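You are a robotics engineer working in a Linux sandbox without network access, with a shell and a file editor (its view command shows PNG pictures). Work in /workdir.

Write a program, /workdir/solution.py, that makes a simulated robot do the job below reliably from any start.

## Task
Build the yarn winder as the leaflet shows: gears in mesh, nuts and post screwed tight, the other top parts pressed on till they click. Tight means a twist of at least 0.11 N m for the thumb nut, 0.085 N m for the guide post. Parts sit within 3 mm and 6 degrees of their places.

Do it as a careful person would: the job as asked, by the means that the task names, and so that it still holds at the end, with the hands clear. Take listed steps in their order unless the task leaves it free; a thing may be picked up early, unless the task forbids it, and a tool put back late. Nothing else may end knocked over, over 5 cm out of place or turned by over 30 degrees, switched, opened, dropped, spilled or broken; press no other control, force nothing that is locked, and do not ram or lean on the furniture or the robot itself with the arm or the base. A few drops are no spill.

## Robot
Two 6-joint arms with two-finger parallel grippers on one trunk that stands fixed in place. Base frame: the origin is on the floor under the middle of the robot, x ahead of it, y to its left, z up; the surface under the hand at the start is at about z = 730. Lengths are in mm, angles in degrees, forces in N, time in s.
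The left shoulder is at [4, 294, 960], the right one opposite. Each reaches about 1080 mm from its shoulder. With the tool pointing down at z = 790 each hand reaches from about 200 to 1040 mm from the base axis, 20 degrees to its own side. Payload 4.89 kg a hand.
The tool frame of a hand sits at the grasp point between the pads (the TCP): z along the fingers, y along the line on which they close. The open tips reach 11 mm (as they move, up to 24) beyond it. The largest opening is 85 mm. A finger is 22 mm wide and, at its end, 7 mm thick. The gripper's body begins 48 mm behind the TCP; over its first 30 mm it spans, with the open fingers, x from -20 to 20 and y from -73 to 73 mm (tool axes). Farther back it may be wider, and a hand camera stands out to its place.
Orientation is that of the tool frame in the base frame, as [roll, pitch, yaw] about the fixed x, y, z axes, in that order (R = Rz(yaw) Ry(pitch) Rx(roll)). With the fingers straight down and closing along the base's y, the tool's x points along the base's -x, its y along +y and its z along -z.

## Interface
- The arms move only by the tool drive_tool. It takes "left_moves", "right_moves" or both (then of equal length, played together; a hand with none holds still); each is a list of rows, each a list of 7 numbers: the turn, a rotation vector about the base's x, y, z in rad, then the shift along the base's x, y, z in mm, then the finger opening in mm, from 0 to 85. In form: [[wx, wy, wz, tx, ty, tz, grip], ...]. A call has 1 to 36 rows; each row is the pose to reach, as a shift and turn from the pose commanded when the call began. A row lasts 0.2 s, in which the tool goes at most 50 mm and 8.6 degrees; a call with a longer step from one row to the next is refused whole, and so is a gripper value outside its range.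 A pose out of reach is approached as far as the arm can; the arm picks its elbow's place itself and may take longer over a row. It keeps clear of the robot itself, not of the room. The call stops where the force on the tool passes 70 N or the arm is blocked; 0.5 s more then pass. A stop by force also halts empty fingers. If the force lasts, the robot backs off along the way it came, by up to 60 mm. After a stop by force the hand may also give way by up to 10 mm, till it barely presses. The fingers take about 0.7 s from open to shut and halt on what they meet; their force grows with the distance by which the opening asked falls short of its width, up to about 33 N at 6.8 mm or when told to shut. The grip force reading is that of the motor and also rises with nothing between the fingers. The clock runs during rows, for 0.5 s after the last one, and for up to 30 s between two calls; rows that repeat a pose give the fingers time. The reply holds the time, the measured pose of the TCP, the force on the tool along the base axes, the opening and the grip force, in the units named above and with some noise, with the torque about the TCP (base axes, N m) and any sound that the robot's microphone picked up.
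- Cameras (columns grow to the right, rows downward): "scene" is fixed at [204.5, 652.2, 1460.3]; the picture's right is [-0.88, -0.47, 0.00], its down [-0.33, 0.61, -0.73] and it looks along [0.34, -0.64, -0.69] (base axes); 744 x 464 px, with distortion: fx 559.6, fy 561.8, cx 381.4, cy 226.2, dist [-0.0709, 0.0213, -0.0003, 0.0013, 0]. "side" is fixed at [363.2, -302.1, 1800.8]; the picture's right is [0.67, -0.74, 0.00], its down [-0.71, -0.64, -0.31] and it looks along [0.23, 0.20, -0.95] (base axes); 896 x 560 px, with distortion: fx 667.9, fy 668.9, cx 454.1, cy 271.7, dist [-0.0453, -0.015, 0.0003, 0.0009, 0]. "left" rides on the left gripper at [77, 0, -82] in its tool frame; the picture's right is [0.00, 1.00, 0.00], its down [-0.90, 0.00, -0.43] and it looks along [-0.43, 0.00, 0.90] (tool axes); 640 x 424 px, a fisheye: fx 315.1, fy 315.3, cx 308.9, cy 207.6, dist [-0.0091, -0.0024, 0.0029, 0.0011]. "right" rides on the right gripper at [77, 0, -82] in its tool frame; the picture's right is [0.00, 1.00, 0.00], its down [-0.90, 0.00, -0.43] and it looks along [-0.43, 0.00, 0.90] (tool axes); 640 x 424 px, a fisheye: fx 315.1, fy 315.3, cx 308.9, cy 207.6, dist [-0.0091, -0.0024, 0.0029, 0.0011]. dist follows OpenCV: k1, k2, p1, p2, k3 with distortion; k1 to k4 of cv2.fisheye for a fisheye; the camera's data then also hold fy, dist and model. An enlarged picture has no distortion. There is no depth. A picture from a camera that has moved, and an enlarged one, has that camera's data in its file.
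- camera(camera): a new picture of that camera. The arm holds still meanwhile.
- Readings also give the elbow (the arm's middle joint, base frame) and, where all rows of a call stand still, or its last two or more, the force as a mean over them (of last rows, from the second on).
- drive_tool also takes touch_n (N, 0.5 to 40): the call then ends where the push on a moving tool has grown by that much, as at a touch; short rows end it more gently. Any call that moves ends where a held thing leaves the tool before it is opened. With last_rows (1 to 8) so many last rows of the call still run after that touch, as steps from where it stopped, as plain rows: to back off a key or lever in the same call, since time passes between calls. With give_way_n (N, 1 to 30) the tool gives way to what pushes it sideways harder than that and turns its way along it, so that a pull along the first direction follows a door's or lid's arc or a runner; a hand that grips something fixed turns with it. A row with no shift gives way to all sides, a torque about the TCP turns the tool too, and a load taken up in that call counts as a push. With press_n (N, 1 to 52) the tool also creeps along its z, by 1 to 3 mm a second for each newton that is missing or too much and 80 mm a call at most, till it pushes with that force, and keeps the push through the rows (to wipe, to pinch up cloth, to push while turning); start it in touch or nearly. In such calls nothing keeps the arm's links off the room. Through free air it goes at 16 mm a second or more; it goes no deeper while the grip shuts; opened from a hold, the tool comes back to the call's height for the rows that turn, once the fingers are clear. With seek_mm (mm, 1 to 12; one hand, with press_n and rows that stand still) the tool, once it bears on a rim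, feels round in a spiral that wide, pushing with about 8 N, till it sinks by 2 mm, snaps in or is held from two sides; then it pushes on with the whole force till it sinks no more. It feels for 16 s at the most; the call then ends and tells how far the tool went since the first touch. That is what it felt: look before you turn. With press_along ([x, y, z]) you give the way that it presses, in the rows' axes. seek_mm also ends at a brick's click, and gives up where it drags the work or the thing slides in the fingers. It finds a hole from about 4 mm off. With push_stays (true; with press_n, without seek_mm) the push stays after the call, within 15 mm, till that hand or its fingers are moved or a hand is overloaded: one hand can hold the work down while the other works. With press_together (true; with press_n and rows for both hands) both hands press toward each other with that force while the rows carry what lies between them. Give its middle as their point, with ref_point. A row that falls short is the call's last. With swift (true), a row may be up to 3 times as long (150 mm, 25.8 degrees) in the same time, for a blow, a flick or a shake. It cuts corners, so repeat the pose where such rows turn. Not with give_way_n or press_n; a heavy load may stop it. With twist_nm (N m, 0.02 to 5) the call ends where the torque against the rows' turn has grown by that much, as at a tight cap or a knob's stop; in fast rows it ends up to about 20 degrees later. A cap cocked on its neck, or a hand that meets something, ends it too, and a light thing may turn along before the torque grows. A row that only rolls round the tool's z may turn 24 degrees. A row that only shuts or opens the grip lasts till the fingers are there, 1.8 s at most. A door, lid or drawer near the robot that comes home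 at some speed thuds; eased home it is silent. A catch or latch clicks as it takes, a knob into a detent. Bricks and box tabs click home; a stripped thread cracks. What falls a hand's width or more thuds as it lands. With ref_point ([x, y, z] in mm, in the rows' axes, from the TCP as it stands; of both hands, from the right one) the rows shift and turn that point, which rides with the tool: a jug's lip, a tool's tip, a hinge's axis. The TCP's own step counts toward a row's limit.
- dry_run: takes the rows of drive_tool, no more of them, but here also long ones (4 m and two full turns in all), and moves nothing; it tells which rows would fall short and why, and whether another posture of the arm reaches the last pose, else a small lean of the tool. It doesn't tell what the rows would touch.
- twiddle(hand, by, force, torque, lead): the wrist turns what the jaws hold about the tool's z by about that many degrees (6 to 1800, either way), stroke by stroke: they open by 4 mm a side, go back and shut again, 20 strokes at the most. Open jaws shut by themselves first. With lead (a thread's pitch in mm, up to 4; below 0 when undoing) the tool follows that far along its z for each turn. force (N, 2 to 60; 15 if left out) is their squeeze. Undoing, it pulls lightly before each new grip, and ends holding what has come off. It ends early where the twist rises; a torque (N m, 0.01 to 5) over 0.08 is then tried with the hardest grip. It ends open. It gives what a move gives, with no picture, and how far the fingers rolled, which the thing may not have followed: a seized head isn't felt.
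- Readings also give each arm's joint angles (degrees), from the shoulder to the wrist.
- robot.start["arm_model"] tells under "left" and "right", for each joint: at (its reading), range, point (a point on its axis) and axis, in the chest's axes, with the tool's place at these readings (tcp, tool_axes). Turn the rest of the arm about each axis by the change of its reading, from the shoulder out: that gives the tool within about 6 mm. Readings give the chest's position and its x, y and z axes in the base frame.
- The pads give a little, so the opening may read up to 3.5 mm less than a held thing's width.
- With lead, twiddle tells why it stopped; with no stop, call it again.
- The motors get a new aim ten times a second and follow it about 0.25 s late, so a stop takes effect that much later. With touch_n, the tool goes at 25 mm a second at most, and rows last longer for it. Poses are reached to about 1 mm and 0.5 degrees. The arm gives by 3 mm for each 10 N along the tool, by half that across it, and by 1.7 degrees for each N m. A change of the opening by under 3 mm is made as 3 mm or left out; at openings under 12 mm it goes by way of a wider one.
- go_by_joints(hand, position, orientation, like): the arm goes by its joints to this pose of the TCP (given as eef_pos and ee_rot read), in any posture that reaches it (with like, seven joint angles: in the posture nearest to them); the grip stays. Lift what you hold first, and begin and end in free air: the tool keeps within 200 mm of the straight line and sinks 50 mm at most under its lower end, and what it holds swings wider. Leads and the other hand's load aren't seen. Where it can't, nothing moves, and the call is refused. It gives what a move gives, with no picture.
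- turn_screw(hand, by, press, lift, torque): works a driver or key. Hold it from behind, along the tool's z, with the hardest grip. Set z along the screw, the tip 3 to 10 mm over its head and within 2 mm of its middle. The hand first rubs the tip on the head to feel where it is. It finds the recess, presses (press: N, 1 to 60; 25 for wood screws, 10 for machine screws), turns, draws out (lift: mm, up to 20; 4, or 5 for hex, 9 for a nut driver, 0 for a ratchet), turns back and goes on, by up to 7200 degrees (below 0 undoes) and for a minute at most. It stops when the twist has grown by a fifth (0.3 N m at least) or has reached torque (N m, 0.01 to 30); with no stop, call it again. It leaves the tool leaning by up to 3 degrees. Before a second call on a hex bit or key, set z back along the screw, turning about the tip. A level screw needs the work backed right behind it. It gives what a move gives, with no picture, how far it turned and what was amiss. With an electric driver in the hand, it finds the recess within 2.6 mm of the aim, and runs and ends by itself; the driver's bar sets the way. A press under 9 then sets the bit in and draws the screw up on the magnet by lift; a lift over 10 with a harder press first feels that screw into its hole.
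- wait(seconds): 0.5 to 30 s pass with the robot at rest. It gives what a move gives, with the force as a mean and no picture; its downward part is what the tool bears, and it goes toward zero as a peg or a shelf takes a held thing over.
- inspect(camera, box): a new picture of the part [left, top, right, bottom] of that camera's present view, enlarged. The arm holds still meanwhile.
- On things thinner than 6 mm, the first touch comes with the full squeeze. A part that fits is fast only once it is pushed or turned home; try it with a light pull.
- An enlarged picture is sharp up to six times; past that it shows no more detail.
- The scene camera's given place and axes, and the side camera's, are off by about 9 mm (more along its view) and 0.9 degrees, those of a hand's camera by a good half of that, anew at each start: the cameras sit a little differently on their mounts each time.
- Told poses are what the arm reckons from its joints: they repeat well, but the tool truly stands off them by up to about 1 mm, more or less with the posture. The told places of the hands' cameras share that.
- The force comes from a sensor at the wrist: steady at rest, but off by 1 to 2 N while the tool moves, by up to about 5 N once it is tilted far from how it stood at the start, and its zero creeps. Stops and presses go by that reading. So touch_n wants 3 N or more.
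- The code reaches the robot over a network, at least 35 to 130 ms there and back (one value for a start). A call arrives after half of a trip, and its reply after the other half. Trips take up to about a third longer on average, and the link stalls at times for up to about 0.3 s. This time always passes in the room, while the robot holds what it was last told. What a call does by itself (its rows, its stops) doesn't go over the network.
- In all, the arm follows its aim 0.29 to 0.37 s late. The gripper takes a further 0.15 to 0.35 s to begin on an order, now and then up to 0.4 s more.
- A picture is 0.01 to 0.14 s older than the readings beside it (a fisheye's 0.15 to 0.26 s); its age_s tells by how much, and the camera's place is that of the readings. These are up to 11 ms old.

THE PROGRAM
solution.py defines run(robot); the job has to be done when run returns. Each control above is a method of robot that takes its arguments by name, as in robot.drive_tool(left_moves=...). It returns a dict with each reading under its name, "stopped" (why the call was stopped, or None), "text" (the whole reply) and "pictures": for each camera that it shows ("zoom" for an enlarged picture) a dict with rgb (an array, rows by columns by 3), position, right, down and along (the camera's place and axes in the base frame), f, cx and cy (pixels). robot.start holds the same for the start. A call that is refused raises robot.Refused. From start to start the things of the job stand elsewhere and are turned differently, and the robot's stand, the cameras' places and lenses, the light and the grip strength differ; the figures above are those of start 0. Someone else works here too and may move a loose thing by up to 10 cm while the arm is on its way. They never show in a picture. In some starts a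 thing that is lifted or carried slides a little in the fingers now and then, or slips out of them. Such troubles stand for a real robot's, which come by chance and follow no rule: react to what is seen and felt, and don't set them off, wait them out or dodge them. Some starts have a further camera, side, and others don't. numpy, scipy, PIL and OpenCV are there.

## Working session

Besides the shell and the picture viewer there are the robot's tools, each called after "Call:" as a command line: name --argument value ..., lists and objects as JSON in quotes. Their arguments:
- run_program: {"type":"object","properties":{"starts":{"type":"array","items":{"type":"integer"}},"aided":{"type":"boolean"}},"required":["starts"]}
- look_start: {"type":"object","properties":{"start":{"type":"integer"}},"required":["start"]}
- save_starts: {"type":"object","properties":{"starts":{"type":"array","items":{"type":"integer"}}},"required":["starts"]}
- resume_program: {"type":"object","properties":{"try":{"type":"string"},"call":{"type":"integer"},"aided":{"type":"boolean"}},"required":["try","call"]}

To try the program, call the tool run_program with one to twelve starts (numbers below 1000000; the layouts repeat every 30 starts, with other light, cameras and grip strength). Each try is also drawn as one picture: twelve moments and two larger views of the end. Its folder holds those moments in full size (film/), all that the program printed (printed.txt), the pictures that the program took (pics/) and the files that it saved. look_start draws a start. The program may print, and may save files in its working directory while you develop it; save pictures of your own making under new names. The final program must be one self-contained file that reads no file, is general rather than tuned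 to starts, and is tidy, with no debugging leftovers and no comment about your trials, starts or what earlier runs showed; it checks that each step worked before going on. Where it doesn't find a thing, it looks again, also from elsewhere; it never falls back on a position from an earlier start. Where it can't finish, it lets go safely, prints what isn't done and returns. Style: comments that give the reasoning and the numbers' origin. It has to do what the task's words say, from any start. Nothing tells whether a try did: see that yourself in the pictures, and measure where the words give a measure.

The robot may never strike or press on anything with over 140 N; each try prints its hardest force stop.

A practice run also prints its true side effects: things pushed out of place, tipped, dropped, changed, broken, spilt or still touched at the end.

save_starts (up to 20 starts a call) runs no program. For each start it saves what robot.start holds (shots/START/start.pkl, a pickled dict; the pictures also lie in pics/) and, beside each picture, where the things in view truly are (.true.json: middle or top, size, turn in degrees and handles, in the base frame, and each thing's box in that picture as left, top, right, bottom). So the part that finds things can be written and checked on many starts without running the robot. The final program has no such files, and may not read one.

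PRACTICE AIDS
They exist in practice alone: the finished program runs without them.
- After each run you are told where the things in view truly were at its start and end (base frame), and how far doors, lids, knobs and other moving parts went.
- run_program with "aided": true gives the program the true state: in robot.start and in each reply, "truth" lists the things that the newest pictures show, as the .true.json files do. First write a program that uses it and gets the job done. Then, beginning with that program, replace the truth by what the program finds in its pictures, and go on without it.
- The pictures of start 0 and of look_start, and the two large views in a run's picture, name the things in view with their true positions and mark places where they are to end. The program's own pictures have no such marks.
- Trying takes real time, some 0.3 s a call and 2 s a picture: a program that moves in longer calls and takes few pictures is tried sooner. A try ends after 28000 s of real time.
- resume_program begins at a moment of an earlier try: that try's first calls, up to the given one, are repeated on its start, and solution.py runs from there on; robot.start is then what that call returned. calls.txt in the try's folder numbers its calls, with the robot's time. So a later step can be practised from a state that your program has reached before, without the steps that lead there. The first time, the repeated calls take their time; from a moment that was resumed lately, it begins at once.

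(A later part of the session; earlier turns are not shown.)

Call:
run_program --starts '[34,37,38,48,78,71,33,36,43,44,46,47]' --aided true

```text
start 34: the program ran to its end; ended at 1356 s after 514 calls; force stops 0; side effects: none; picture: runs/028_start34/film.png
truly, at the start (base frame, mm): gear spacer middle [749.0, -564.0, 735.0], turned -153.0 degrees; gear spacer middle [573.0, -449.0, 735.0], turned -159.0 degrees; gear spacer middle [730.0, -222.0, 735.0], turned 68.0 degrees; large gear middle [431.0, -222.0, 745.0], turned -99.0 degrees; middle gear middle [668.0, -444.0, 741.0], turned 32.0 degrees; small gear middle [821.0, -481.0, 755.0], turned -73.0 degrees; thumb nut middle [808.0, 140.0, 736.0], turned -80.0 degrees; thumb nut middle [746.0, -80.0, 736.0], turned -6.0 degrees; thumb nut middle [679.0, 45.0, 736.0], turned 51.0 degrees; crank handle middle [743.0, -340.0, 741.0], turned 86.0 degrees; yarn platter middle [501.0, -58.0, 738.0], turned 109.0 degrees; winding cone middle [878.0, 226.0, 752.0], turned -70.0 degrees; tension spool middle [359.0, -369.0, 741.0], turned -96.0 degrees; guide post middle [751.0, 59.0, 740.0], turned -141.0 degrees; guide eye middle [481.0, 293.0, 738.0], turned -108.0 degrees; yarn winder leaflet middle [914.0, -120.0, 863.0], turned -90.0 degrees
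truly, at the end (base frame, mm): gear spacer middle [620.0, -86.0, 755.0], turned -89.0 degrees; gear spacer middle [620.0, -132.0, 755.0], turned -130.0 degrees; gear spacer middle [620.0, -205.0, 755.0], turned 84.0 degrees; large gear middle [620.0, -205.0, 775.0], turned -89.0 degrees; middle gear middle [620.0, -133.0, 771.0], turned 79.0 degrees; small gear middle [620.0, -87.0, 785.0], turned -60.0 degrees; thumb nut middle [620.0, -87.0, 824.0], turned -42.0 degrees; thumb nut middle [620.0, -132.0, 790.0], turned 31.0 degrees; thumb nut middle [620.0, -205.0, 790.0], turned 43.0 degrees; crank handle middle [620.0, -236.0, 797.0], turned 103.0 degrees; yarn platter middle [620.0, -87.0, 808.0], turned 109.0 degrees; winding cone middle [620.0, -87.0, 850.0], turned 55.0 degrees; tension spool middle [655.0, 2.0, 765.0], turned -12.0 degrees; guide post middle [590.0, 2.0, 791.0], turned 40.0 degrees; guide eye middle [590.0, 2.0, 838.0], turned -90.0 degrees; braiding bobbin middle [555.0, 367.0, 748.0], turned -90.0 degrees
The yarn winder is built.

start 37: the program ran to its end; ended at 1328 s after 497 calls; force stops 0; side effects: none; picture: runs/028_start37/film.png
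truly, at the start (base frame, mm): gear spacer middle [570.0, -319.0, 735.0], turned 38.0 degrees; gear spacer middle [527.0, -182.0, 735.0], turned 154.0 degrees; gear spacer middle [549.0, -475.0, 735.0], turned -138.0 degrees; large gear middle [736.0, -220.0, 745.0], turned 165.0 degrees; middle gear middle [422.0, -480.0, 741.0], turned -1.0 degrees; small gear middle [743.0, -394.0, 755.0], turned -44.0 degrees; thumb nut middle [690.0, 205.0, 736.0], turned -15.0 degrees; thumb nut middle [374.0, 57.0, 736.0], turned -129.0 degrees; thumb nut middle [491.0, 0.0, 736.0], turned 133.0 degrees; crank handle middle [398.0, -329.0, 741.0], turned 71.0 degrees; yarn platter middle [682.0, 117.0, 738.0], turned 15.0 degrees; winding cone middle [424.0, 236.0, 752.0], turned -169.0 degrees; tension spool middle [870.0, -418.0, 741.0], turned -86.0 degrees; guide post middle [466.0, 109.0, 740.0], turned -41.0 degrees; guide eye middle [768.0, -17.0, 738.0], turned 73.0 degrees
truly, at the end (base frame, mm): gear spacer middle [620.0, -133.0, 755.0], turned 38.0 degrees; gear spacer middle [620.0, -205.0, 755.0], turned 109.0 degrees; gear spacer middle [620.0, -86.0, 755.0], turned -69.0 degrees; large gear middle [620.0, -205.0, 775.0], turned -90.0 degrees; middle gear middle [620.0, -132.0, 771.0], turned 59.0 degrees; small gear middle [620.0, -87.0, 785.0], turned -29.0 degrees; thumb nut middle [620.0, -87.0, 824.0], turned -7.0 degrees; thumb nut middle [620.0, -205.0, 790.0], turned -159.0 degrees; thumb nut middle [620.0, -132.0, 790.0], turned 136.0 degrees; crank handle middle [620.0, -236.0, 797.0], turned 120.0 degrees; yarn platter middle [620.0, -87.0, 808.0], turned 15.0 degrees; winding cone middle [620.0, -87.0, 850.0], turned 16.0 degrees; tension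 spool middle [655.0, 2.0, 765.0], turned -77.0 degrees; guide post middle [590.0, 2.0, 791.0], turned 35.0 degrees; guide eye middle [590.0, 2.0, 838.0], turned 94.0 degrees; braiding bobbin middle [555.0, 367.0, 748.0], turned -90.0 degrees
The yarn winder is built.

start 38: the program ran to its end; ended at 1549 s after 598 calls; force stops 0; side effects: none; picture: runs/028_start38/film.png
truly, at the start (base frame, mm): gear spacer middle [880.0, -310.0, 735.0], turned -94.0 degrees; gear spacer middle [877.0, -444.0, 735.0], turned 27.0 degrees; gear spacer middle [846.0, -374.0, 735.0], turned -13.0 degrees; large gear middle [647.0, -287.0, 745.0], turned -174.0 degrees; middle gear middle [581.0, -413.0, 741.0], turned 62.0 degrees; small gear middle [404.0, -168.0, 755.0], turned -91.0 degrees; thumb nut middle [629.0, 325.0, 736.0], turned -38.0 degrees; thumb nut middle [555.0, 31.0, 736.0], turned 73.0 degrees; thumb nut middle [747.0, 363.0, 736.0], turned 18.0 degrees; crank handle middle [536.0, -28.0, 741.0], turned -129.0 degrees; yarn platter middle [667.0, 218.0, 738.0], turned -91.0 degrees; winding cone middle [469.0, 114.0, 752.0], turned 128.0 degrees; tension spool middle [762.0, -144.0, 741.0], turned 68.0 degrees; guide post middle [773.0, 129.0, 740.0], turned -98.0 degrees; guide eye middle [898.0, 311.0, 738.0], turned -144.0 degrees; yarn winder leaflet middle [945.0, -47.0, 863.0], turned -87.0 degrees
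truly, at the end (base frame, mm): gear spacer middle [670.0, -105.0, 755.0], turned -105.0 degrees; gear spacer middle [670.0, 13.0, 755.0], turned 41.0 degrees; gear spacer middle [670.0, -32.0, 755.0], turned 17.0 degrees; large gear middle [670.0, -105.0, 775.0], turned -89.0 degrees; middle gear middle [670.0, -33.0, 771.0], turned 118.0 degrees; small gear middle [670.0, 13.0, 785.0], turned -90.0 degrees; thumb nut middle [670.0, -105.0, 790.0], turned -94.0 degrees; thumb nut middle [670.0, -32.0, 790.0], turned 81.0 degrees; thumb nut middle [670.0, 13.0, 824.0], turned -4.0 degrees; crank handle middle [671.0, -136.0, 797.0], turned 132.0 degrees; yarn platter middle [670.0, 13.0, 808.0], turned -90.0 degrees; winding cone middle [670.0, 13.0, 850.0], turned -60.0 degrees; tension spool middle [705.0, 102.0, 765.0], turned 153.0 degrees; guide post middle [640.0, 102.0, 791.0], turned 20.0 degrees; guide eye middle [640.0, 102.0, 838.0], turned -90.0 degrees; braiding bobbin middle [605.0, 467.0, 748.0], turned -90.0 degrees
SETBACK the spacer isn't what the jaws shut on
SETBACK the tension spool doesn't take hold on its pin
The yarn winder is built.

start 48: the program ran to its end; ended at 1437 s after 558 calls; force stops 0; side effects: none; picture: runs/028_start48/film.png
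truly, at the start (base frame, mm): gear spacer middle [855.0, -395.0, 735.0], turned -148.0 degrees; gear spacer middle [820.0, -222.0, 735.0], turned 11.0 degrees; gear spacer middle [578.0, -332.0, 735.0], turned 61.0 degrees; large gear middle [657.0, -519.0, 745.0], turned 141.0 degrees; middle gear middle [596.0, -260.0, 741.0], turned 178.0 degrees; small gear middle [771.0, -417.0, 755.0], turned 179.0 degrees; thumb nut middle [848.0, 299.0, 736.0], turned -41.0 degrees; thumb nut middle [802.0, -30.0, 736.0], turned -179.0 degrees; thumb nut middle [796.0, 286.0, 736.0], turned -153.0 degrees; crank handle middle [789.0, -296.0, 741.0], turned -128.0 degrees; yarn platter middle [773.0, 114.0, 738.0], turned 90.0 degrees; winding cone middle [549.0, -11.0, 752.0], turned -158.0 degrees; tension spool middle [735.0, -358.0, 741.0], turned 65.0 degrees; guide post middle [531.0, 247.0, 740.0], turned 12.0 degrees; guide eye middle [572.0, 170.0, 738.0], turned -123.0 degrees
truly, at the end (base frame, mm): gear spacer middle [670.0, -37.0, 755.0], turned -135.0 degrees; gear spacer middle [670.0, -155.0, 755.0], turned 21.0 degrees; gear spacer middle [670.0, -82.0, 755.0], turned 60.0 degrees; large gear middle [670.0, -155.0, 775.0], turned -90.0 degrees; middle gear middle [670.0, -82.0, 771.0], turned -141.0 degrees; small gear middle [670.0, -36.0, 785.0], turned -180.0 degrees; thumb nut middle [670.0, -36.0, 824.0], turned -40.0 degrees; thumb nut middle [670.0, -82.0, 790.0], turned -173.0 degrees; thumb nut middle [670.0, -155.0, 789.0], turned 148.0 degrees; crank handle middle [670.0, -186.0, 797.0], turned 71.0 degrees; yarn platter middle [670.0, -36.0, 808.0], turned 60.0 degrees; winding cone middle [670.0, -36.0, 850.0], turned 59.0 degrees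; tension spool middle [705.0, 52.0, 765.0], turned -33.0 degrees; guide post middle [640.0, 52.0, 791.0], turned -11.0 degrees; guide eye middle [640.0, 52.0, 838.0], turned 90.0 degrees; braiding bobbin middle [605.0, 417.0, 748.0], turned -90.0 degrees
SETBACK the spacer isn't what the jaws shut on
SETBACK the tension spool doesn't take hold on its pin
The yarn winder is built.

start 78: the program ran to its end; ended at 1541 s after 595 calls; force stops 0; side effects: none; picture: runs/028_start78/film.png
truly, at the start (base frame, mm): gear spacer middle [855.0, -395.0, 735.0], turned -148.0 degrees; gear spacer middle [820.0, -222.0, 735.0], turned 11.0 degrees; gear spacer middle [578.0, -332.0, 735.0], turned 61.0 degrees; large gear middle [657.0, -519.0, 745.0], turned 141.0 degrees; middle gear middle [596.0, -260.0, 741.0], turned 178.0 degrees; small gear middle [771.0, -417.0, 755.0], turned 179.0 degrees; thumb nut middle [848.0, 299.0, 736.0], turned -41.0 degrees; thumb nut middle [802.0, -30.0, 736.0], turned -179.0 degrees; thumb nut middle [796.0, 286.0, 736.0], turned -153.0 degrees; crank handle middle [789.0, -296.0, 741.0], turned -128.0 degrees; yarn platter middle [773.0, 114.0, 738.0], turned 90.0 degrees; winding cone middle [549.0, -11.0, 752.0], turned -158.0 degrees; tension spool middle [735.0, -358.0, 741.0], turned 65.0 degrees; guide post middle [531.0, 247.0, 740.0], turned 12.0 degrees; guide eye middle [572.0, 170.0, 738.0], turned -123.0 degrees
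truly, at the end (base frame, mm): gear spacer middle [670.0, -37.0, 755.0], turned -104.0 degrees; gear spacer middle [670.0, -155.0, 755.0], turned 26.0 degrees; gear spacer middle [670.0, -82.0, 755.0], turned 61.0 degrees; large gear middle [670.0, -155.0, 775.0], turned -90.0 degrees; middle gear middle [670.0, -82.0, 771.0], turned -142.0 degrees; small gear middle [670.0, -36.0, 785.0], turned -179.0 degrees; thumb nut middle [670.0, -155.0, 790.0], turned -94.0 degrees; thumb nut middle [670.0, -82.0, 790.0], turned -173.0 degrees; thumb nut middle [670.0, -36.0, 824.0], turned -103.0 degrees; crank handle middle [670.0, -186.0, 797.0], turned 74.0 degrees; yarn platter middle [670.0, -36.0, 808.0], turned 75.0 degrees; winding cone middle [670.0, -36.0, 850.0], turned 72.0 degrees; tension spool middle [705.0, 52.0, 765.0], turned -138.0 degrees; guide post middle [640.0, 52.0, 791.0], turned -9.0 degrees; guide eye middle [640.0, 52.0, 838.0], turned 90.0 degrees; braiding bobbin middle [605.0, 417.0, 748.0], turned -90.0 degrees
SETBACK the thumb nut isn't what the jaws shut on
SETBACK the tension spool doesn't take hold on its pin
SETBACK the hand was stopped on its way: stopped in row 6 (left hand): the held thing left the too
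SETBACK the winding cone slipped from the fingers
The yarn winder is built.

start 71: the program ran to its end; ended at 1510 s after 597 calls; force stops 0; side effects: none; picture: runs/028_start71/film.png
truly, at the start (base frame, mm): gear spacer middle [595.0, -156.0, 735.0], turned -117.0 degrees; gear spacer middle [912.0, -53.0, 735.0], turned -114.0 degrees; gear spacer middle [818.0, -213.0, 735.0], turned -156.0 degrees; large gear middle [735.0, -224.0, 745.0], turned 90.0 degrees; middle gear middle [878.0, -295.0, 741.0], turned 117.0 degrees; small gear middle [616.0, -374.0, 755.0], turned -163.0 degrees; thumb nut middle [743.0, 186.0, 736.0], turned 156.0 degrees; thumb nut middle [597.0, 2.0, 736.0], turned 12.0 degrees; thumb nut middle [588.0, 127.0, 736.0], turned -153.0 degrees; crank handle middle [829.0, -490.0, 741.0], turned -153.0 degrees; yarn platter middle [958.0, 283.0, 738.0], turned -119.0 degrees; winding cone middle [738.0, 385.0, 752.0], turned 171.0 degrees; tension spool middle [820.0, -415.0, 741.0], turned 72.0 degrees; guide post middle [870.0, 29.0, 740.0], turned -140.0 degrees; guide eye middle [610.0, 332.0, 738.0], turned -152.0 degrees
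truly, at the end (base frame, mm): gear spacer middle [770.0, 13.0, 755.0], turned -122.0 degrees; gear spacer middle [770.0, -105.0, 755.0], turned -98.0 degrees; gear spacer middle [770.0, -32.0, 755.0], turned -111.0 degrees; large gear middle [770.0, -105.0, 775.0], turned -89.0 degrees; middle gear middle [770.0, -32.0, 771.0], turned 139.0 degrees; small gear middle [770.0, 14.0, 785.0], turned -149.0 degrees; thumb nut middle [770.0, -105.0, 790.0], turned 116.0 degrees; thumb nut middle [770.0, -32.0, 789.0], turned 43.0 degrees; thumb nut middle [770.0, 14.0, 824.0], turned -151.0 degrees; crank handle middle [771.0, -136.0, 797.0], turned 27.0 degrees; yarn platter middle [770.0, 14.0, 808.0], turned -133.0 degrees; winding cone middle [770.0, 14.0, 850.0], turned 53.0 degrees; tension spool middle [805.0, 102.0, 765.0], turned 163.0 degrees; guide post middle [740.0, 102.0, 791.0], turned 56.0 degrees; guide eye middle [740.0, 102.0, 838.0], turned 90.0 degrees
SETBACK the tension spool doesn't take hold on its pin
The yarn winder is built.

start 33: the program ran to its end; ended at 1459 s after 583 calls; force stops 0; side effects: none; picture: runs/028_start33/film.png
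truly, at the start (base frame, mm): gear spacer middle [845.0, -278.0, 735.0], turned 37.0 degrees; gear spacer middle [969.0, -419.0, 735.0], turned -105.0 degrees; gear spacer middle [619.0, -221.0, 735.0], turned 132.0 degrees; large gear middle [856.0, -366.0, 745.0], turned -14.0 degrees; middle gear middle [720.0, -552.0, 741.0], turned 143.0 degrees; small gear middle [662.0, -430.0, 755.0], turned 54.0 degrees; thumb nut middle [533.0, -19.0, 736.0], turned -92.0 degrees; thumb nut middle [932.0, 273.0, 736.0], turned 134.0 degrees; thumb nut middle [513.0, 103.0, 736.0], turned -29.0 degrees; crank handle middle [1070.0, -418.0, 741.0], turned 17.0 degrees; yarn platter middle [779.0, 207.0, 738.0], turned -46.0 degrees; winding cone middle [659.0, 24.0, 752.0], turned 156.0 degrees; tension spool middle [1006.0, -350.0, 741.0], turned 84.0 degrees; guide post middle [884.0, -98.0, 740.0], turned 115.0 degrees; guide eye middle [599.0, 96.0, 738.0], turned -8.0 degrees
truly, at the end (base frame, mm): gear spacer middle [770.0, -205.0, 755.0], turned 82.0 degrees; gear spacer middle [770.0, -87.0, 755.0], turned -135.0 degrees; gear spacer middle [770.0, -133.0, 755.0], turned 132.0 degrees; large gear middle [770.0, -205.0, 775.0], turned -88.0 degrees; middle gear middle [770.0, -132.0, 771.0], turned -83.0 degrees; small gear middle [770.0, -87.0, 785.0], turned 91.0 degrees; thumb nut middle [770.0, -132.0, 790.0], turned -58.0 degrees; thumb nut middle [770.0, -87.0, 824.0], turned 134.0 degrees; thumb nut middle [770.0, -205.0, 790.0], turned -6.0 degrees; crank handle middle [771.0, -236.0, 797.0], turned 87.0 degrees; yarn platter middle [770.0, -87.0, 808.0], turned -61.0 degrees; winding cone middle [770.0, -87.0, 850.0], turned 16.0 degrees; tension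 spool middle [805.0, 2.0, 765.0], turned -152.0 degrees; guide post middle [740.0, 2.0, 791.0], turned -66.0 degrees; guide eye middle [740.0, 2.0, 838.0], turned -90.0 degrees
SETBACK the tension spool doesn't take hold on its pin
The yarn winder is built.

start 36: the program ran to its end; ended at 1401 s after 550 calls; force stops 0; side effects: none; picture: runs/028_start36/film.png
truly, at the start (base frame, mm): gear spacer middle [701.0, -276.0, 735.0], turned -134.0 degrees; gear spacer middle [715.0, -160.0, 735.0], turned 70.0 degrees; gear spacer middle [605.0, -565.0, 735.0], turned -48.0 degrees; large gear middle [429.0, -352.0, 745.0], turned 61.0 degrees; middle gear middle [803.0, -468.0, 741.0], turned -46.0 degrees; small gear middle [534.0, -207.0, 755.0], turned 65.0 degrees; thumb nut middle [543.0, -109.0, 736.0], turned 129.0 degrees; thumb nut middle [637.0, 226.0, 736.0], turned -175.0 degrees; thumb nut middle [417.0, 265.0, 736.0], turned 175.0 degrees; crank handle middle [431.0, -244.0, 741.0], turned -46.0 degrees; yarn platter middle [708.0, 72.0, 738.0], turned 46.0 degrees; winding cone middle [726.0, -57.0, 752.0], turned 0.0 degrees; tension spool middle [767.0, -386.0, 741.0], turned 125.0 degrees; guide post middle [851.0, 237.0, 740.0], turned -10.0 degrees; guide eye middle [430.0, 157.0, 738.0], turned 18.0 degrees
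truly, at the end (base frame, mm): gear spacer middle [620.0, -133.0, 755.0], turned -60.0 degrees; gear spacer middle [620.0, -205.0, 755.0], turned 71.0 degrees; gear spacer middle [620.0, -87.0, 755.0], turned 46.0 degrees; large gear middle [620.0, -205.0, 775.0], turned -89.0 degrees; middle gear middle [620.0, -132.0, 771.0], turned 0.0 degrees; small gear middle [620.0, -86.0, 785.0], turned 120.0 degrees; thumb nut middle [620.0, -132.0, 790.0], turned -167.0 degrees; thumb nut middle [620.0, -205.0, 790.0], turned 15.0 degrees; thumb nut middle [620.0, -86.0, 824.0], turned 178.0 degrees; crank handle middle [620.0, -236.0, 797.0], turned 29.0 degrees; yarn platter middle [620.0, -86.0, 808.0], turned 0.0 degrees; winding cone middle [620.0, -86.0, 850.0], turned 92.0 degrees; tension spool middle [655.0, 2.0, 765.0], turned -77.0 degrees; guide post middle [590.0, 2.0, 791.0], turned 44.0 degrees; guide eye middle [590.0, 2.0, 838.0], turned 89.0 degrees; braiding bobbin middle [555.0, 367.0, 748.0], turned -90.0 degrees
SETBACK the tension spool doesn't take hold on its pin
The yarn winder is built.

start 43: the program ran to its end; ended at 1518 s after 612 calls; force stops 0; side effects: none; picture: runs/028_start43/film.png
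truly, at the start (base frame, mm): gear spacer middle [551.0, -394.0, 735.0], turned -53.0 degrees; gear spacer middle [604.0, -272.0, 735.0], turned 113.0 degrees; gear spacer middle [756.0, -444.0, 735.0], turned 153.0 degrees; large gear middle [833.0, -259.0, 745.0], turned 90.0 degrees; middle gear middle [609.0, -572.0, 741.0], turned 64.0 degrees; small gear middle [619.0, -391.0, 755.0], turned -48.0 degrees; thumb nut middle [578.0, 268.0, 736.0], turned 22.0 degrees; thumb nut middle [756.0, 57.0, 736.0], turned -60.0 degrees; thumb nut middle [878.0, 130.0, 736.0], turned -49.0 degrees; crank handle middle [846.0, -91.0, 741.0], turned 18.0 degrees; yarn platter middle [582.0, -86.0, 738.0], turned -99.0 degrees; winding cone middle [708.0, 152.0, 752.0], turned 25.0 degrees; tension spool middle [847.0, -466.0, 741.0], turned 17.0 degrees; guide post middle [602.0, 172.0, 740.0], turned -65.0 degrees; guide eye middle [492.0, -36.0, 738.0], turned 167.0 degrees; braiding bobbin middle [655.0, 367.0, 748.0], turned -90.0 degrees
truly, at the end (base frame, mm): gear spacer middle [720.0, -86.0, 755.0], turned -95.0 degrees; gear spacer middle [720.0, -205.0, 755.0], turned 111.0 degrees; gear spacer middle [720.0, -133.0, 755.0], turned 154.0 degrees; large gear middle [720.0, -205.0, 775.0], turned -89.0 degrees; middle gear middle [720.0, -132.0, 771.0], turned 140.0 degrees; small gear middle [720.0, -87.0, 785.0], turned -1.0 degrees; thumb nut middle [720.0, -86.0, 824.0], turned 30.0 degrees; thumb nut middle [720.0, -132.0, 789.0], turned -28.0 degrees; thumb nut middle [720.0, -205.0, 790.0], turned -92.0 degrees; crank handle middle [721.0, -236.0, 797.0], turned 25.0 degrees; yarn platter middle [720.0, -87.0, 808.0], turned -101.0 degrees; winding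 cone middle [720.0, -87.0, 850.0], turned -75.0 degrees; tension spool middle [755.0, 2.0, 765.0], turned -120.0 degrees; guide post middle [690.0, 2.0, 791.0], turned -63.0 degrees; guide eye middle [690.0, 2.0, 838.0], turned 91.0 degrees; braiding bobbin middle [655.0, 367.0, 748.0], turned -90.0 degrees
SETBACK the hand was stopped on its way: stopped in row 8 (right hand): the held thing left the to
SETBACK the guide post slipped from the fingers
SETBACK the tension spool doesn't take hold on its pin
The yarn winder is built.

start 44: the program ran to its end; ended at 1484 s after 576 calls; force stops 0; side effects: none; picture: runs/028_start44/film.png
truly, at the start (base frame, mm): gear spacer middle [523.0, -201.0, 735.0], turned -39.0 degrees; gear spacer middle [424.0, -312.0, 735.0], turned -71.0 degrees; gear spacer middle [585.0, -229.0, 735.0], turned 30.0 degrees; large gear middle [686.0, -224.0, 745.0], turned -74.0 degrees; middle gear middle [735.0, -448.0, 741.0], turned -150.0 degrees; small gear middle [920.0, -279.0, 755.0], turned 11.0 degrees; thumb nut middle [747.0, -65.0, 736.0], turned 8.0 degrees; thumb nut middle [925.0, 327.0, 736.0], turned -80.0 degrees; thumb nut middle [558.0, 272.0, 736.0], turned -89.0 degrees; crank handle middle [757.0, -328.0, 741.0], turned 48.0 degrees; yarn platter middle [503.0, -48.0, 738.0], turned -47.0 degrees; winding cone middle [698.0, 222.0, 752.0], turned -175.0 degrees; tension spool middle [765.0, -121.0, 741.0], turned 138.0 degrees; guide post middle [551.0, 80.0, 740.0], turned 58.0 degrees; guide eye middle [753.0, 313.0, 738.0], turned 145.0 degrees; braiding bobbin middle [605.0, 467.0, 748.0], turned -90.0 degrees
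truly, at the end (base frame, mm): gear spacer middle [670.0, -32.0, 755.0], turned -10.0 degrees; gear spacer middle [670.0, 13.0, 755.0], turned -87.0 degrees; gear spacer middle [670.0, -105.0, 755.0], turned 46.0 degrees; large gear middle [670.0, -105.0, 775.0], turned -89.0 degrees; middle gear middle [670.0, -32.0, 771.0], turned -123.0 degrees; small gear middle [670.0, 14.0, 785.0], turned 30.0 degrees; thumb nut middle [670.0, -32.0, 790.0], turned 69.0 degrees; thumb nut middle [670.0, 13.0, 824.0], turned -145.0 degrees; thumb nut middle [670.0, -105.0, 790.0], turned -144.0 degrees; crank handle middle [670.0, -136.0, 797.0], turned 128.0 degrees; yarn platter middle [670.0, 14.0, 808.0], turned -46.0 degrees; winding cone middle [670.0, 14.0, 850.0], turned -61.0 degrees; tension spool middle [705.0, 102.0, 765.0], turned 54.0 degrees; guide post middle [640.0, 102.0, 791.0], turned -54.0 degrees; guide eye middle [640.0, 102.0, 838.0], turned 90.0 degrees; braiding bobbin middle [605.0, 467.0, 748.0], turned -90.0 degrees
SETBACK the tension spool doesn't take hold on its pin
The yarn winder is built.

start 46: the program ran to its end; ended at 1276 s after 501 calls; force stops 0; side effects: none; picture: runs/028_start46/film.png
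truly, at the start (base frame, mm): gear spacer middle [567.0, -266.0, 735.0], turned 94.0 degrees; gear spacer middle [526.0, -454.0, 735.0], turned 62.0 degrees; gear spacer middle [378.0, -158.0, 735.0], turned -26.0 degrees; large gear middle [827.0, -436.0, 745.0], turned -29.0 degrees; middle gear middle [627.0, -507.0, 741.0], turned 72.0 degrees; small gear middle [607.0, -417.0, 755.0], turned -93.0 degrees; thumb nut middle [762.0, 29.0, 736.0], turned 53.0 degrees; thumb nut middle [755.0, 355.0, 736.0], turned -79.0 degrees; thumb nut middle [476.0, -113.0, 736.0], turned 149.0 degrees; crank handle middle [633.0, -266.0, 741.0], turned -30.0 degrees; yarn platter middle [459.0, 170.0, 738.0], turned 108.0 degrees; winding cone middle [692.0, 147.0, 752.0], turned 66.0 degrees; tension spool middle [779.0, -236.0, 741.0], turned -124.0 degrees; guide post middle [682.0, 264.0, 740.0], turned -96.0 degrees; guide eye middle [586.0, 239.0, 738.0], turned 120.0 degrees; yarn winder leaflet middle [909.0, 33.0, 863.0], turned -90.0 degrees
truly, at the end (base frame, mm): gear spacer middle [620.0, -155.0, 755.0], turned 110.0 degrees; gear spacer middle [620.0, -36.0, 755.0], turned 79.0 degrees; gear spacer middle [620.0, -82.0, 755.0], turned 4.0 degrees; large gear middle [620.0, -155.0, 775.0], turned -90.0 degrees; middle gear middle [620.0, -82.0, 771.0], turned 119.0 degrees; small gear middle [620.0, -36.0, 785.0], turned -59.0 degrees; thumb nut middle [620.0, -155.0, 790.0], turned 85.0 degrees; thumb nut middle [620.0, -36.0, 824.0], turned -78.0 degrees; thumb nut middle [620.0, -82.0, 790.0], turned -174.0 degrees; crank handle middle [620.0, -186.0, 797.0], turned 26.0 degrees; yarn platter middle [620.0, -36.0, 808.0], turned 94.0 degrees; winding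 cone middle [620.0, -36.0, 850.0], turned -41.0 degrees; tension spool middle [655.0, 52.0, 765.0], turned -73.0 degrees; guide post middle [590.0, 52.0, 791.0], turned 55.0 degrees; guide eye middle [590.0, 52.0, 838.0], turned -90.0 degrees; braiding bobbin middle [555.0, 417.0, 748.0], turned -90.0 degrees
The yarn winder is built.

start 47: the program ran to its end; ended at 1772 s after 708 calls; force stops 0; side effects: none; picture: runs/028_start47/film.png
truly, at the start (base frame, mm): gear spacer middle [530.0, 37.0, 735.0], turned 139.0 degrees; gear spacer middle [774.0, -356.0, 735.0], turned -122.0 degrees; gear spacer middle [847.0, -368.0, 735.0], turned -105.0 degrees; large gear middle [582.0, -254.0, 745.0], turned 130.0 degrees; middle gear middle [681.0, -492.0, 741.0], turned 40.0 degrees; small gear middle [795.0, -93.0, 755.0], turned -103.0 degrees; thumb nut middle [548.0, -77.0, 736.0], turned 92.0 degrees; thumb nut middle [812.0, 190.0, 736.0], turned -160.0 degrees; thumb nut middle [539.0, 244.0, 736.0], turned 1.0 degrees; crank handle middle [491.0, -67.0, 741.0], turned 127.0 degrees; yarn platter middle [479.0, 165.0, 738.0], turned 163.0 degrees; winding cone middle [696.0, 244.0, 752.0], turned -25.0 degrees; tension spool middle [819.0, -194.0, 741.0], turned 114.0 degrees; guide post middle [785.0, 129.0, 740.0], turned 14.0 degrees; guide eye middle [679.0, 143.0, 738.0], turned 51.0 degrees; braiding bobbin middle [605.0, 467.0, 748.0], turned -90.0 degrees
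truly, at the end (base frame, mm): gear spacer middle [670.0, -105.0, 755.0], turned 139.0 degrees; gear spacer middle [670.0, -32.0, 755.0], turned -94.0 degrees; gear spacer middle [670.0, 13.0, 755.0], turned -108.0 degrees; large gear middle [670.0, -105.0, 775.0], turned -90.0 degrees; middle gear middle [670.0, -32.0, 771.0], turned 40.0 degrees; small gear middle [670.0, 13.0, 785.0], turned -89.0 degrees; thumb nut middle [670.0, -32.0, 790.0], turned 127.0 degrees; thumb nut middle [670.0, -105.0, 790.0], turned -158.0 degrees; thumb nut middle [670.0, 13.0, 824.0], turned 5.0 degrees; crank handle middle [670.0, -136.0, 797.0], turned 137.0 degrees; yarn platter middle [670.0, 13.0, 808.0], turned 133.0 degrees; winding cone middle [670.0, 13.0, 850.0], turned -57.0 degrees; tension spool middle [705.0, 102.0, 765.0], turned 136.0 degrees; guide post middle [640.0, 102.0, 791.0], turned -66.0 degrees; guide eye middle [640.0, 102.0, 838.0], turned 89.0 degrees; braiding bobbin middle [605.0, 467.0, 748.0], turned -90.0 degrees
SETBACK the small gear isn't where it was
SETBACK the hand was stopped on its way: stopped in row 5 (right hand): the held thing left the to
SETBACK the middle gear slipped from the fingers
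SETBACK the tension spool doesn't take hold on its pin
SETBACK the guide eye isn't what the jaws shut on
SETBACK the guide eye can't be taken where it lies
SETBACK the hand was stopped on its way: stopped in row 9 (left hand): the held thing left the too
SETBACK the guide eye slipped from the fingers
The yarn winder is built.
```

```bash
cd /workdir; grep -h "SHORT\|REFUSED" runs/028_*/log.txt | awk '$4>7 || $5>3' | cut -c1-170 | head; echo; grep -A14 "plan mount" runs/028_start37/log.txt | grep -B10 -A6 "put on guide eye" | grep -v same | cut -c1-190; echo; awk '/checkpoint tension spool/{f=1} f' runs/028_start47/log.txt | grep -v "same" | cut -c1-170 | head -48
```

```text
SHORT 242 left 8 0.1 from [770. -87. 841.] at [770. -86. 857.] to [770. -86. 865.] lean [ 0.  0. -0.] yaw -30 [26.6, 62.0, 0.0, 36.9, 98.6, 90.1, -3.3] [392.0, 245.9, 115
SHORT 368 right 11 0.1 from [806.   2. 804.] at [806.   2. 804.] to [806.   2. 815.] lean [-0. -0.  0.] yaw 15 [20.5, 61.2, 0.0, 46.5, 107.9, 90.1, 5.6] [405.9, -282.9, 1
SHORT 369 right 11 0.1 from [806.   2. 804.] at [805.   1. 805.] to [805.   1. 816.] lean [ 0.  0. -0.] yaw 15 [20.4, 60.9, 0.0, 46.8, 107.7, 89.6, 5.5] [406.1, -284.0, 1
SHORT 363 right 11 0.1 from [656.   1. 804.] at [656.   1. 804.] to [656.   1. 816.] lean [ 0. -0.  0.] yaw 30 [24.7, 43.7, 0.0, 80.7, 124.4, 89.9, -5.3] [323.9, -291.0, 
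SHORT 391 left 11 0.1 from [705. 103. 805.] at [705. 103. 805.] to [705. 103. 816.] lean [ 0. -0.  0.] yaw -20 [15.5, 42.5, 0.0, 83.0, 125.5, 90.1, -5.0] [335.1, 337.1, 1
SHORT 392 left 8 0.0 from [705. 103. 805.] at [705. 103. 811.] to [705. 102. 818.] lean [ 0. -0.  0.] yaw -20 [15.4, 41.9, 0.0, 82.8, 124.8, 90.0, -5.0] [331.9, 337.9, 12
SHORT 260 left 8 0.0 from [720. -86. 841.] at [721. -87. 858.] to [721. -87. 865.] lean [ 0.  0. -0.] yaw -30 [28.2, 54.5, 0.0, 51.3, 105.6, 90.1, -1.8] [362.2, 250.2, 12
SHORT 404 right 11 0.1 from [756.   1. 804.] at [756.   1. 804.] to [756.   1. 816.] lean [-0. -0.  0.] yaw 20 [21.7, 54.4, 0.0, 59.9, 114.3, 90.0, 1.8] [378.0, -286.2, 1
SHORT 405 right 10 0.1 from [756.   1. 804.] at [754.  -0. 807.] to [754.   1. 817.] lean [ 0. -0.  0.] yaw 20 [21.6, 53.6, 0.0, 61.1, 115.2, 89.9, 1.7] [375.2, -288.0, 1
SHORT 364 left 12 0.1 from [705. 102. 804.] at [705. 102. 804.] to [705. 102. 816.] lean [ 0. -0.  0.] yaw -20 [15.6, 42.6, 0.0, 82.8, 125.4, 90.2, -4.5] [334.9, 335.8, 1

--
plan mount right (120, 0, 0, False, False) 32 [590.   1. 820.]
locate guide eye right [ 454.  -107.7  746.3] 0.52 T:[1.  0.7 1.2] tilt 0/0 yaw 61.0/61
grip 17.9 18 28.0 [-0.3 -0.  -0.7] [-0.8, 0.3, 0.8]
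hold guide eye 0.59 [ 0.39 -0.25  0.05] [-0.  -0.3 -0.1] 17.9 T:[1.5 1.1 1. ] tilt 1/0 yaw 61.0/-119 dbg 45
hold guide eye 0.62 [-0.07 -0.31  0.03] [-0.  -0.2 -0.1] 17.9 T:[1.4 1.  2. ] tilt 1/0 yaw 90.0/-90 dbg 46
put on guide eye on the front stud right [0.17 0.01 0.09] stopped in row 7 (right hand): the force on the tool changed by as much as was asked; the commanded pose now lies on the row's line,
== checkpoint put call 377 cpu 43
press 14 [589.9   1.5 846.7] None [-3.7, -2.6, 12.5]
press 19 [590.3   2.3 844.2] None [-4.3, -2.7, 16.5]
SHORT 380 right 4 0.1 from [590.   2. 844.] at [590.   2. 844.] to [590.   2. 849.] lean [-0. -0.  0.] yaw 30 [27.3, 34.7, 0.0, 90.0, 124.8, 90.4, -2.5] [272.0, -302.9, 1309.0] | 
   [ 386 heard snap ]
--

== checkpoint tension spool on the rear pin call 459 cpu 49
locate guide eye left [678.1 142.8 737.8] 0.53 T:[0.4 0.1 0.2] tilt 98/98 yaw 51.0/125
plan shift left (8, -104, 5, True, False) 49 [491.  62. 740.]
locate guide eye left [678.4 143.  737.8] 0.5 T:[ 0.1 -0.1  0.2] tilt 98/98 yaw 51.0/-132
plan shift left (8, -104, 5, True, False) 49 [497.  58. 740.]
locate guide eye left [678.4 143.1 737.9] 0.49 T:[ 0.1 -0.1  0.2] tilt 98/98 yaw 51.0/-132
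grip 27.0 35.0 0.6 [-0.5  0.  -0.1] [1.5, 0.6, 2.7]
SETBACK the guide eye isn't what the jaws shut on
perched guide eye 56 8 0.36 [ 11.9 188.4 -11.3] T:[ 0.7  0.8 -0.1] tilt 98/88 yaw 66.0/-99
looked for guide eye [] [[681.0, 142.0, 740.0]]
SETBACK the guide eye can't be taken where it lies
perched guide eye 57 8 0.39 [ 11.7 190.2 -13.2] T:[ 0.4 -1.6 -0.2] tilt 98/94 yaw 66.0/-105
looked for guide eye [] [[681.0, 145.0, 740.0]]
plan shift left (8, -62, 5, True, False) 49 [490.  64. 740.]
grip 36.1 35.0 29.7 [-0.4 -0.3 -0. ] [0.4, 0.8, 0.3]
hold guide eye 0.4 [0.65 1.06 0.21] [-0.6  8.3  1. ] 36.1 T:[ 0.2 -2.9 -1.7] tilt 98/95 yaw 67.0/-110 dbg 58
hold guide eye 0.36 [-0.52  1.18 -0.06] [-0.5  8.   1. ] 36.1 T:[ 0.6 -1.4 -1.2] tilt 101/98 yaw 107.0/-77 dbg 59
set down [0.6 0.5 4.4] True [1.1, 0.3, 2.1]
locate guide eye left [506.6  72.5 737.8] 0.48 T:[ 0.  -0.7  0.2] tilt 95/98 yaw 117.0/-65
plan stand left (180, 58, 0, False, False) 32 [504.  73. 729.]
locate guide eye left [506.9  72.3 737.9] 0.54 T:[-0.3 -0.5  0.2] tilt 95/98 yaw 117.0/-65
grip 17.9 18.0 27.1 [ 0.1 -0.7 -0.8] [1.4, -0.6, 0.5]
hold guide eye 0.32 [ 0.75 -0.15 -1.03] [ 0.8 -0.  -0.5] 17.9 T:[-0.5 -0.6  0.8] tilt 92/98 yaw 123.0/-65 dbg 60
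hold guide eye 0.49 [-0.3   0.1  -0.58] [-2.8  7.8  2.1] 17.9 T:[-0.2 -0.2 -1. ] tilt 6/8 yaw 17.0/-164 dbg 61
set down [ 0.1 -0.3  4.9] True [2.7, -1.3, 2.6]
locate guide eye left [504.5  72.3 747. ] 0.53 T:[ 0.5 -0.3  0.5] tilt 0/0 yaw 22.0/23
plan mount left (135, 0, 0, False, False) 32 [639. 102. 820.]
locate guide eye left [504.7  72.3 746.9] 0.52 T:[ 0.3 -0.3  0.6] tilt 0/0 yaw 22.0/22
grip 17.5 18 25.0 [ 0.4 -0.4  0.1] [0.7, 0.9, 0.3]
hold guide eye 0.56 [-0.02  0.06  0.16] [-0.  -0.4 -0.9] 17.5 T:[ 0.5 -0.2  0.4] tilt 1/0 yaw 22.0/-157 dbg 62
   [ 557 heard thud ]
   [ 557 stopped stopped in row 9 (left hand): the held thing left the tool; the commanded pose is now the measured one [588.1, 91.2, 881.6] [379.7, -399.7, 1079.4] ]
SETBACK the hand was stopped on its way: stopped in row 9 (left hand): the held thing left the tool; the commanded pose is now the measured one
SETBACK the guide eye slipped from the fingers
perched guide eye 63 8 0.26 [ 106.9 -145.1  101. ] T:[-291.6  392.2 -114.3] tilt 95/106 yaw 75.0/-180
looked for guide eye [] [[490.0, 208.0, 738.0]]
locate guide eye left [485.6 202.1 737.9] 0.4 T:[-0.1 -0.2  0.2] tilt 95/98 yaw 75.0/72
plan stand right (180, 58, 0, False, False) 32 [504.  73. 731.]
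locate guide eye right [483.5 203.  739.8] 0.52 T:[ 2.  -1.1 -1.7] tilt 95/98 yaw 75.0/72
grip 17.9 18.0 25.2 [ 0.  -0.2 -0.4] [1.3, -0.1, -0.3]
hold guide eye 0.38 [ 1.2   0.42 -1.45] [-2.8  0.1  1.7] 17.9 T:[ 2.1 -1.6 -1.7] tilt 95/98 yaw 76.0/73 dbg 64
hold guide eye 0.58 [-0.08  0.56  0.1 ] [ 0.7  3.9 -0.4] 17.9 T:[-0.9  0.2 -2.5] tilt 3/4 yaw 61.0/61 dbg 65
set down [-0.2  0.1  4.5] True [-1.8, 0.3, 0.5]
locate guide eye right [503.2  74.3 748.9] 0.55 T:[ 0.8 -1.3 -1.4] tilt 0/0 yaw 62.0/61
plan mount right (285, 0, 0, False, False) 32 [639. 103. 822.]
locate guide eye right [503.5  74.4 748.8] 0.5 T:[ 0.5 -1.4 -1.3] tilt 0/0 yaw 62.0/62
grip 17.5 18 24.7 [-0.3  0.5 -0.4] [0.0, 0.2, 0.4]
hold guide eye 0.64 [-0.87  0.46  0.05] [0.  0.1 0.9] 17.5 T:[-0.4 -1.  -0.3] tilt 0/0 yaw 60.0/61 dbg 66
```

```bash
cd /workdir && for d in runs/01[8]_* runs/021_* runs/022_* runs/028_*; do awk -v d=$(basename $d) '/put on guide eye/{f=1;p=""} f&&/^press/{p=p" "$2} f&&/heard snap/{p=p" snap"} f&&/^seen guide eye/{print d,p,"|",$0; f=0}' $d/log.txt | sed 's/seen guide eye on the front stud//' | cut -c1-150; done
```

```text
021_start11  snap 14 |  [-0.29 -0.18 -0.51] -1.0 0.46 T:[ 0.3 -0.8 -0.1] tilt 0/0 yaw 90.0/-91
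021_start13  14 snap 19 |  [ 0.15  0.2  -2.13] -3.5 0.65 T:[ 0.3 -0.6  1.9] tilt 0/0 yaw -93.0/86
021_start15  14 snap 19 |  [ 0.07  0.05 -1.42] -0.3 0.66 T:[-0.2 -0.1  0.3] tilt 0/0 yaw 89.0/-90
021_start16  14 snap 19 |  [-0.04  0.02 -0.06] -5.6 0.23 T:[-0.4 -0.5 -1.2] tilt 0/0 yaw -90.0/84
021_start17  snap 14 |  [ 0.01 -0.02 -0.94] -0.3 0.68 T:[-0.5  0.3  0.1] tilt 0/0 yaw -90.0/90
021_start18  14 snap 19 |  [ 0.24  0.14 -1.54] 0.5 0.51 T:[-0.2 -0.3  0.7] tilt 0/0 yaw 90.0/-89
021_start19  14 snap 19 |  [-0.16  0.17 -1.32] 3.1 0.57 T:[0.3 0.4 0.3] tilt 0/0 yaw -88.0/93
022_start32  14 snap 19 |  [ 0.01 -0.02 -1.75] -0.1 0.6 T:[-0.1 -0.1  1.3] tilt 0/0 yaw -90.0/-90
022_start35  14 snap 19 |  [ 0.23  0.09 -0.92] -0.2 0.58 T:[-0.1  0.5  0.3] tilt 0/0 yaw 89.0/-90
022_start37  14 snap 19 |  [ 0.02  0.03 -1.8 ] -2.1 0.69 T:[0.5 0.5 1.5] tilt 0/0 yaw -92.0/88
022_start39  14 snap 19 |  [-0.07  0.09 -0.85] -0.1 0.64 T:[-0.1  0.3  0.1] tilt 0/0 yaw -90.0/90
022_start40  14 snap 19 |  [-0.09 -0.05 -1.04] -2.2 0.64 T:[-0.1  0.   0.8] tilt 0/0 yaw 88.0/-92
022_start42  14 snap 19 |  [-0.39  0.09 -0.33] 1.9 0.59 T:[ 0.9 -0.4 -0. ] tilt 0/0 yaw -88.0/92
022_start45  14 snap 19 |  [ 0.17  0.08 -0.39] 1.1 0.44 T:[ 0.4  0.3 -0.4] tilt 0/0 yaw 90.0/-89
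028_start33  14 snap 19 |  [-0.14 -0.   -0.93] -1.0 0.57 T:[-0.5  0.8  0.6] tilt 0/0 yaw -90.0/89
028_start34  snap 14 |  [ 0.17 -0.15 -2.06] 1.5 0.37 T:[-0.3  0.3  1.4] tilt 0/0 yaw -90.0/91
028_start36  14 snap 19 |  [-0.21 -0.25 -0.43] -1.0 0.5 T:[-0.3  0.3 -0.5] tilt 0/0 yaw 89.0/-91
028_start37  14 19 snap 20 |  [-0.03 -0.03 -1.54] 4.4 0.66 T:[0.2 0.5 1.7] tilt 0/0 yaw 94.0/-86
028_start38  14 snap 19 |  [ 0.12 -0.11 -0.88] 0.3 0.67 T:[-0.  -0.6 -0.5] tilt 0/0 yaw -90.0/90
028_start43  14 snap 19 |  [ 0.09  0.04 -1.29] 0.8 0.69 T:[-0.5  1.   0.9] tilt 0/0 yaw 91.0/-89
028_start44  14 snap 19 |  [ 0.08  0.03 -1.18] 0.1 0.65 T:[-0.3 -0.2  0.1] tilt 0/0 yaw 90.0/-90
028_start46  14 snap 19 |  [ 0.08 -0.1  -0.43] -0.0 0.68 T:[ 0.1 -0.4 -0.2] tilt 0/0 yaw -90.0/90
028_start47  14 snap 19 |  [ 0.17  0.05 -0.99] -0.6 0.6 T:[ 0.6 -1.1 -1.4] tilt 0/0 yaw 89.0/89
028_start48  snap 14 |  [-0.2  -0.12 -0.84] -0.4 0.61 T:[-0.2  0.1 -0.5] tilt 0/0 yaw 90.0/-90
028_start71  snap 14 |  [-0.12 -0.07 -1.06] -0.2 0.63 T:[ 0.2 -0.5 -0.9] tilt 0/0 yaw 90.0/-90
028_start78  snap 14 |  [ 0.07  0.01 -1.64] 3.5 0.37 T:[ 0.6 -0.8  1.4] tilt 0/0 yaw 90.0/-86awk: fatal: cannot open file `runs/018_start0/log.txt' for reading: No such file or directory
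awk: fatal: cannot open file `runs/018_start14/log.txt' for reading: No such file or directory
awk: fatal: cannot open file `runs/018_start3/log.txt' for reading: No such file or directory
awk: fatal: cannot open file `runs/018_start6/log.txt' for reading: No such file or directory
```

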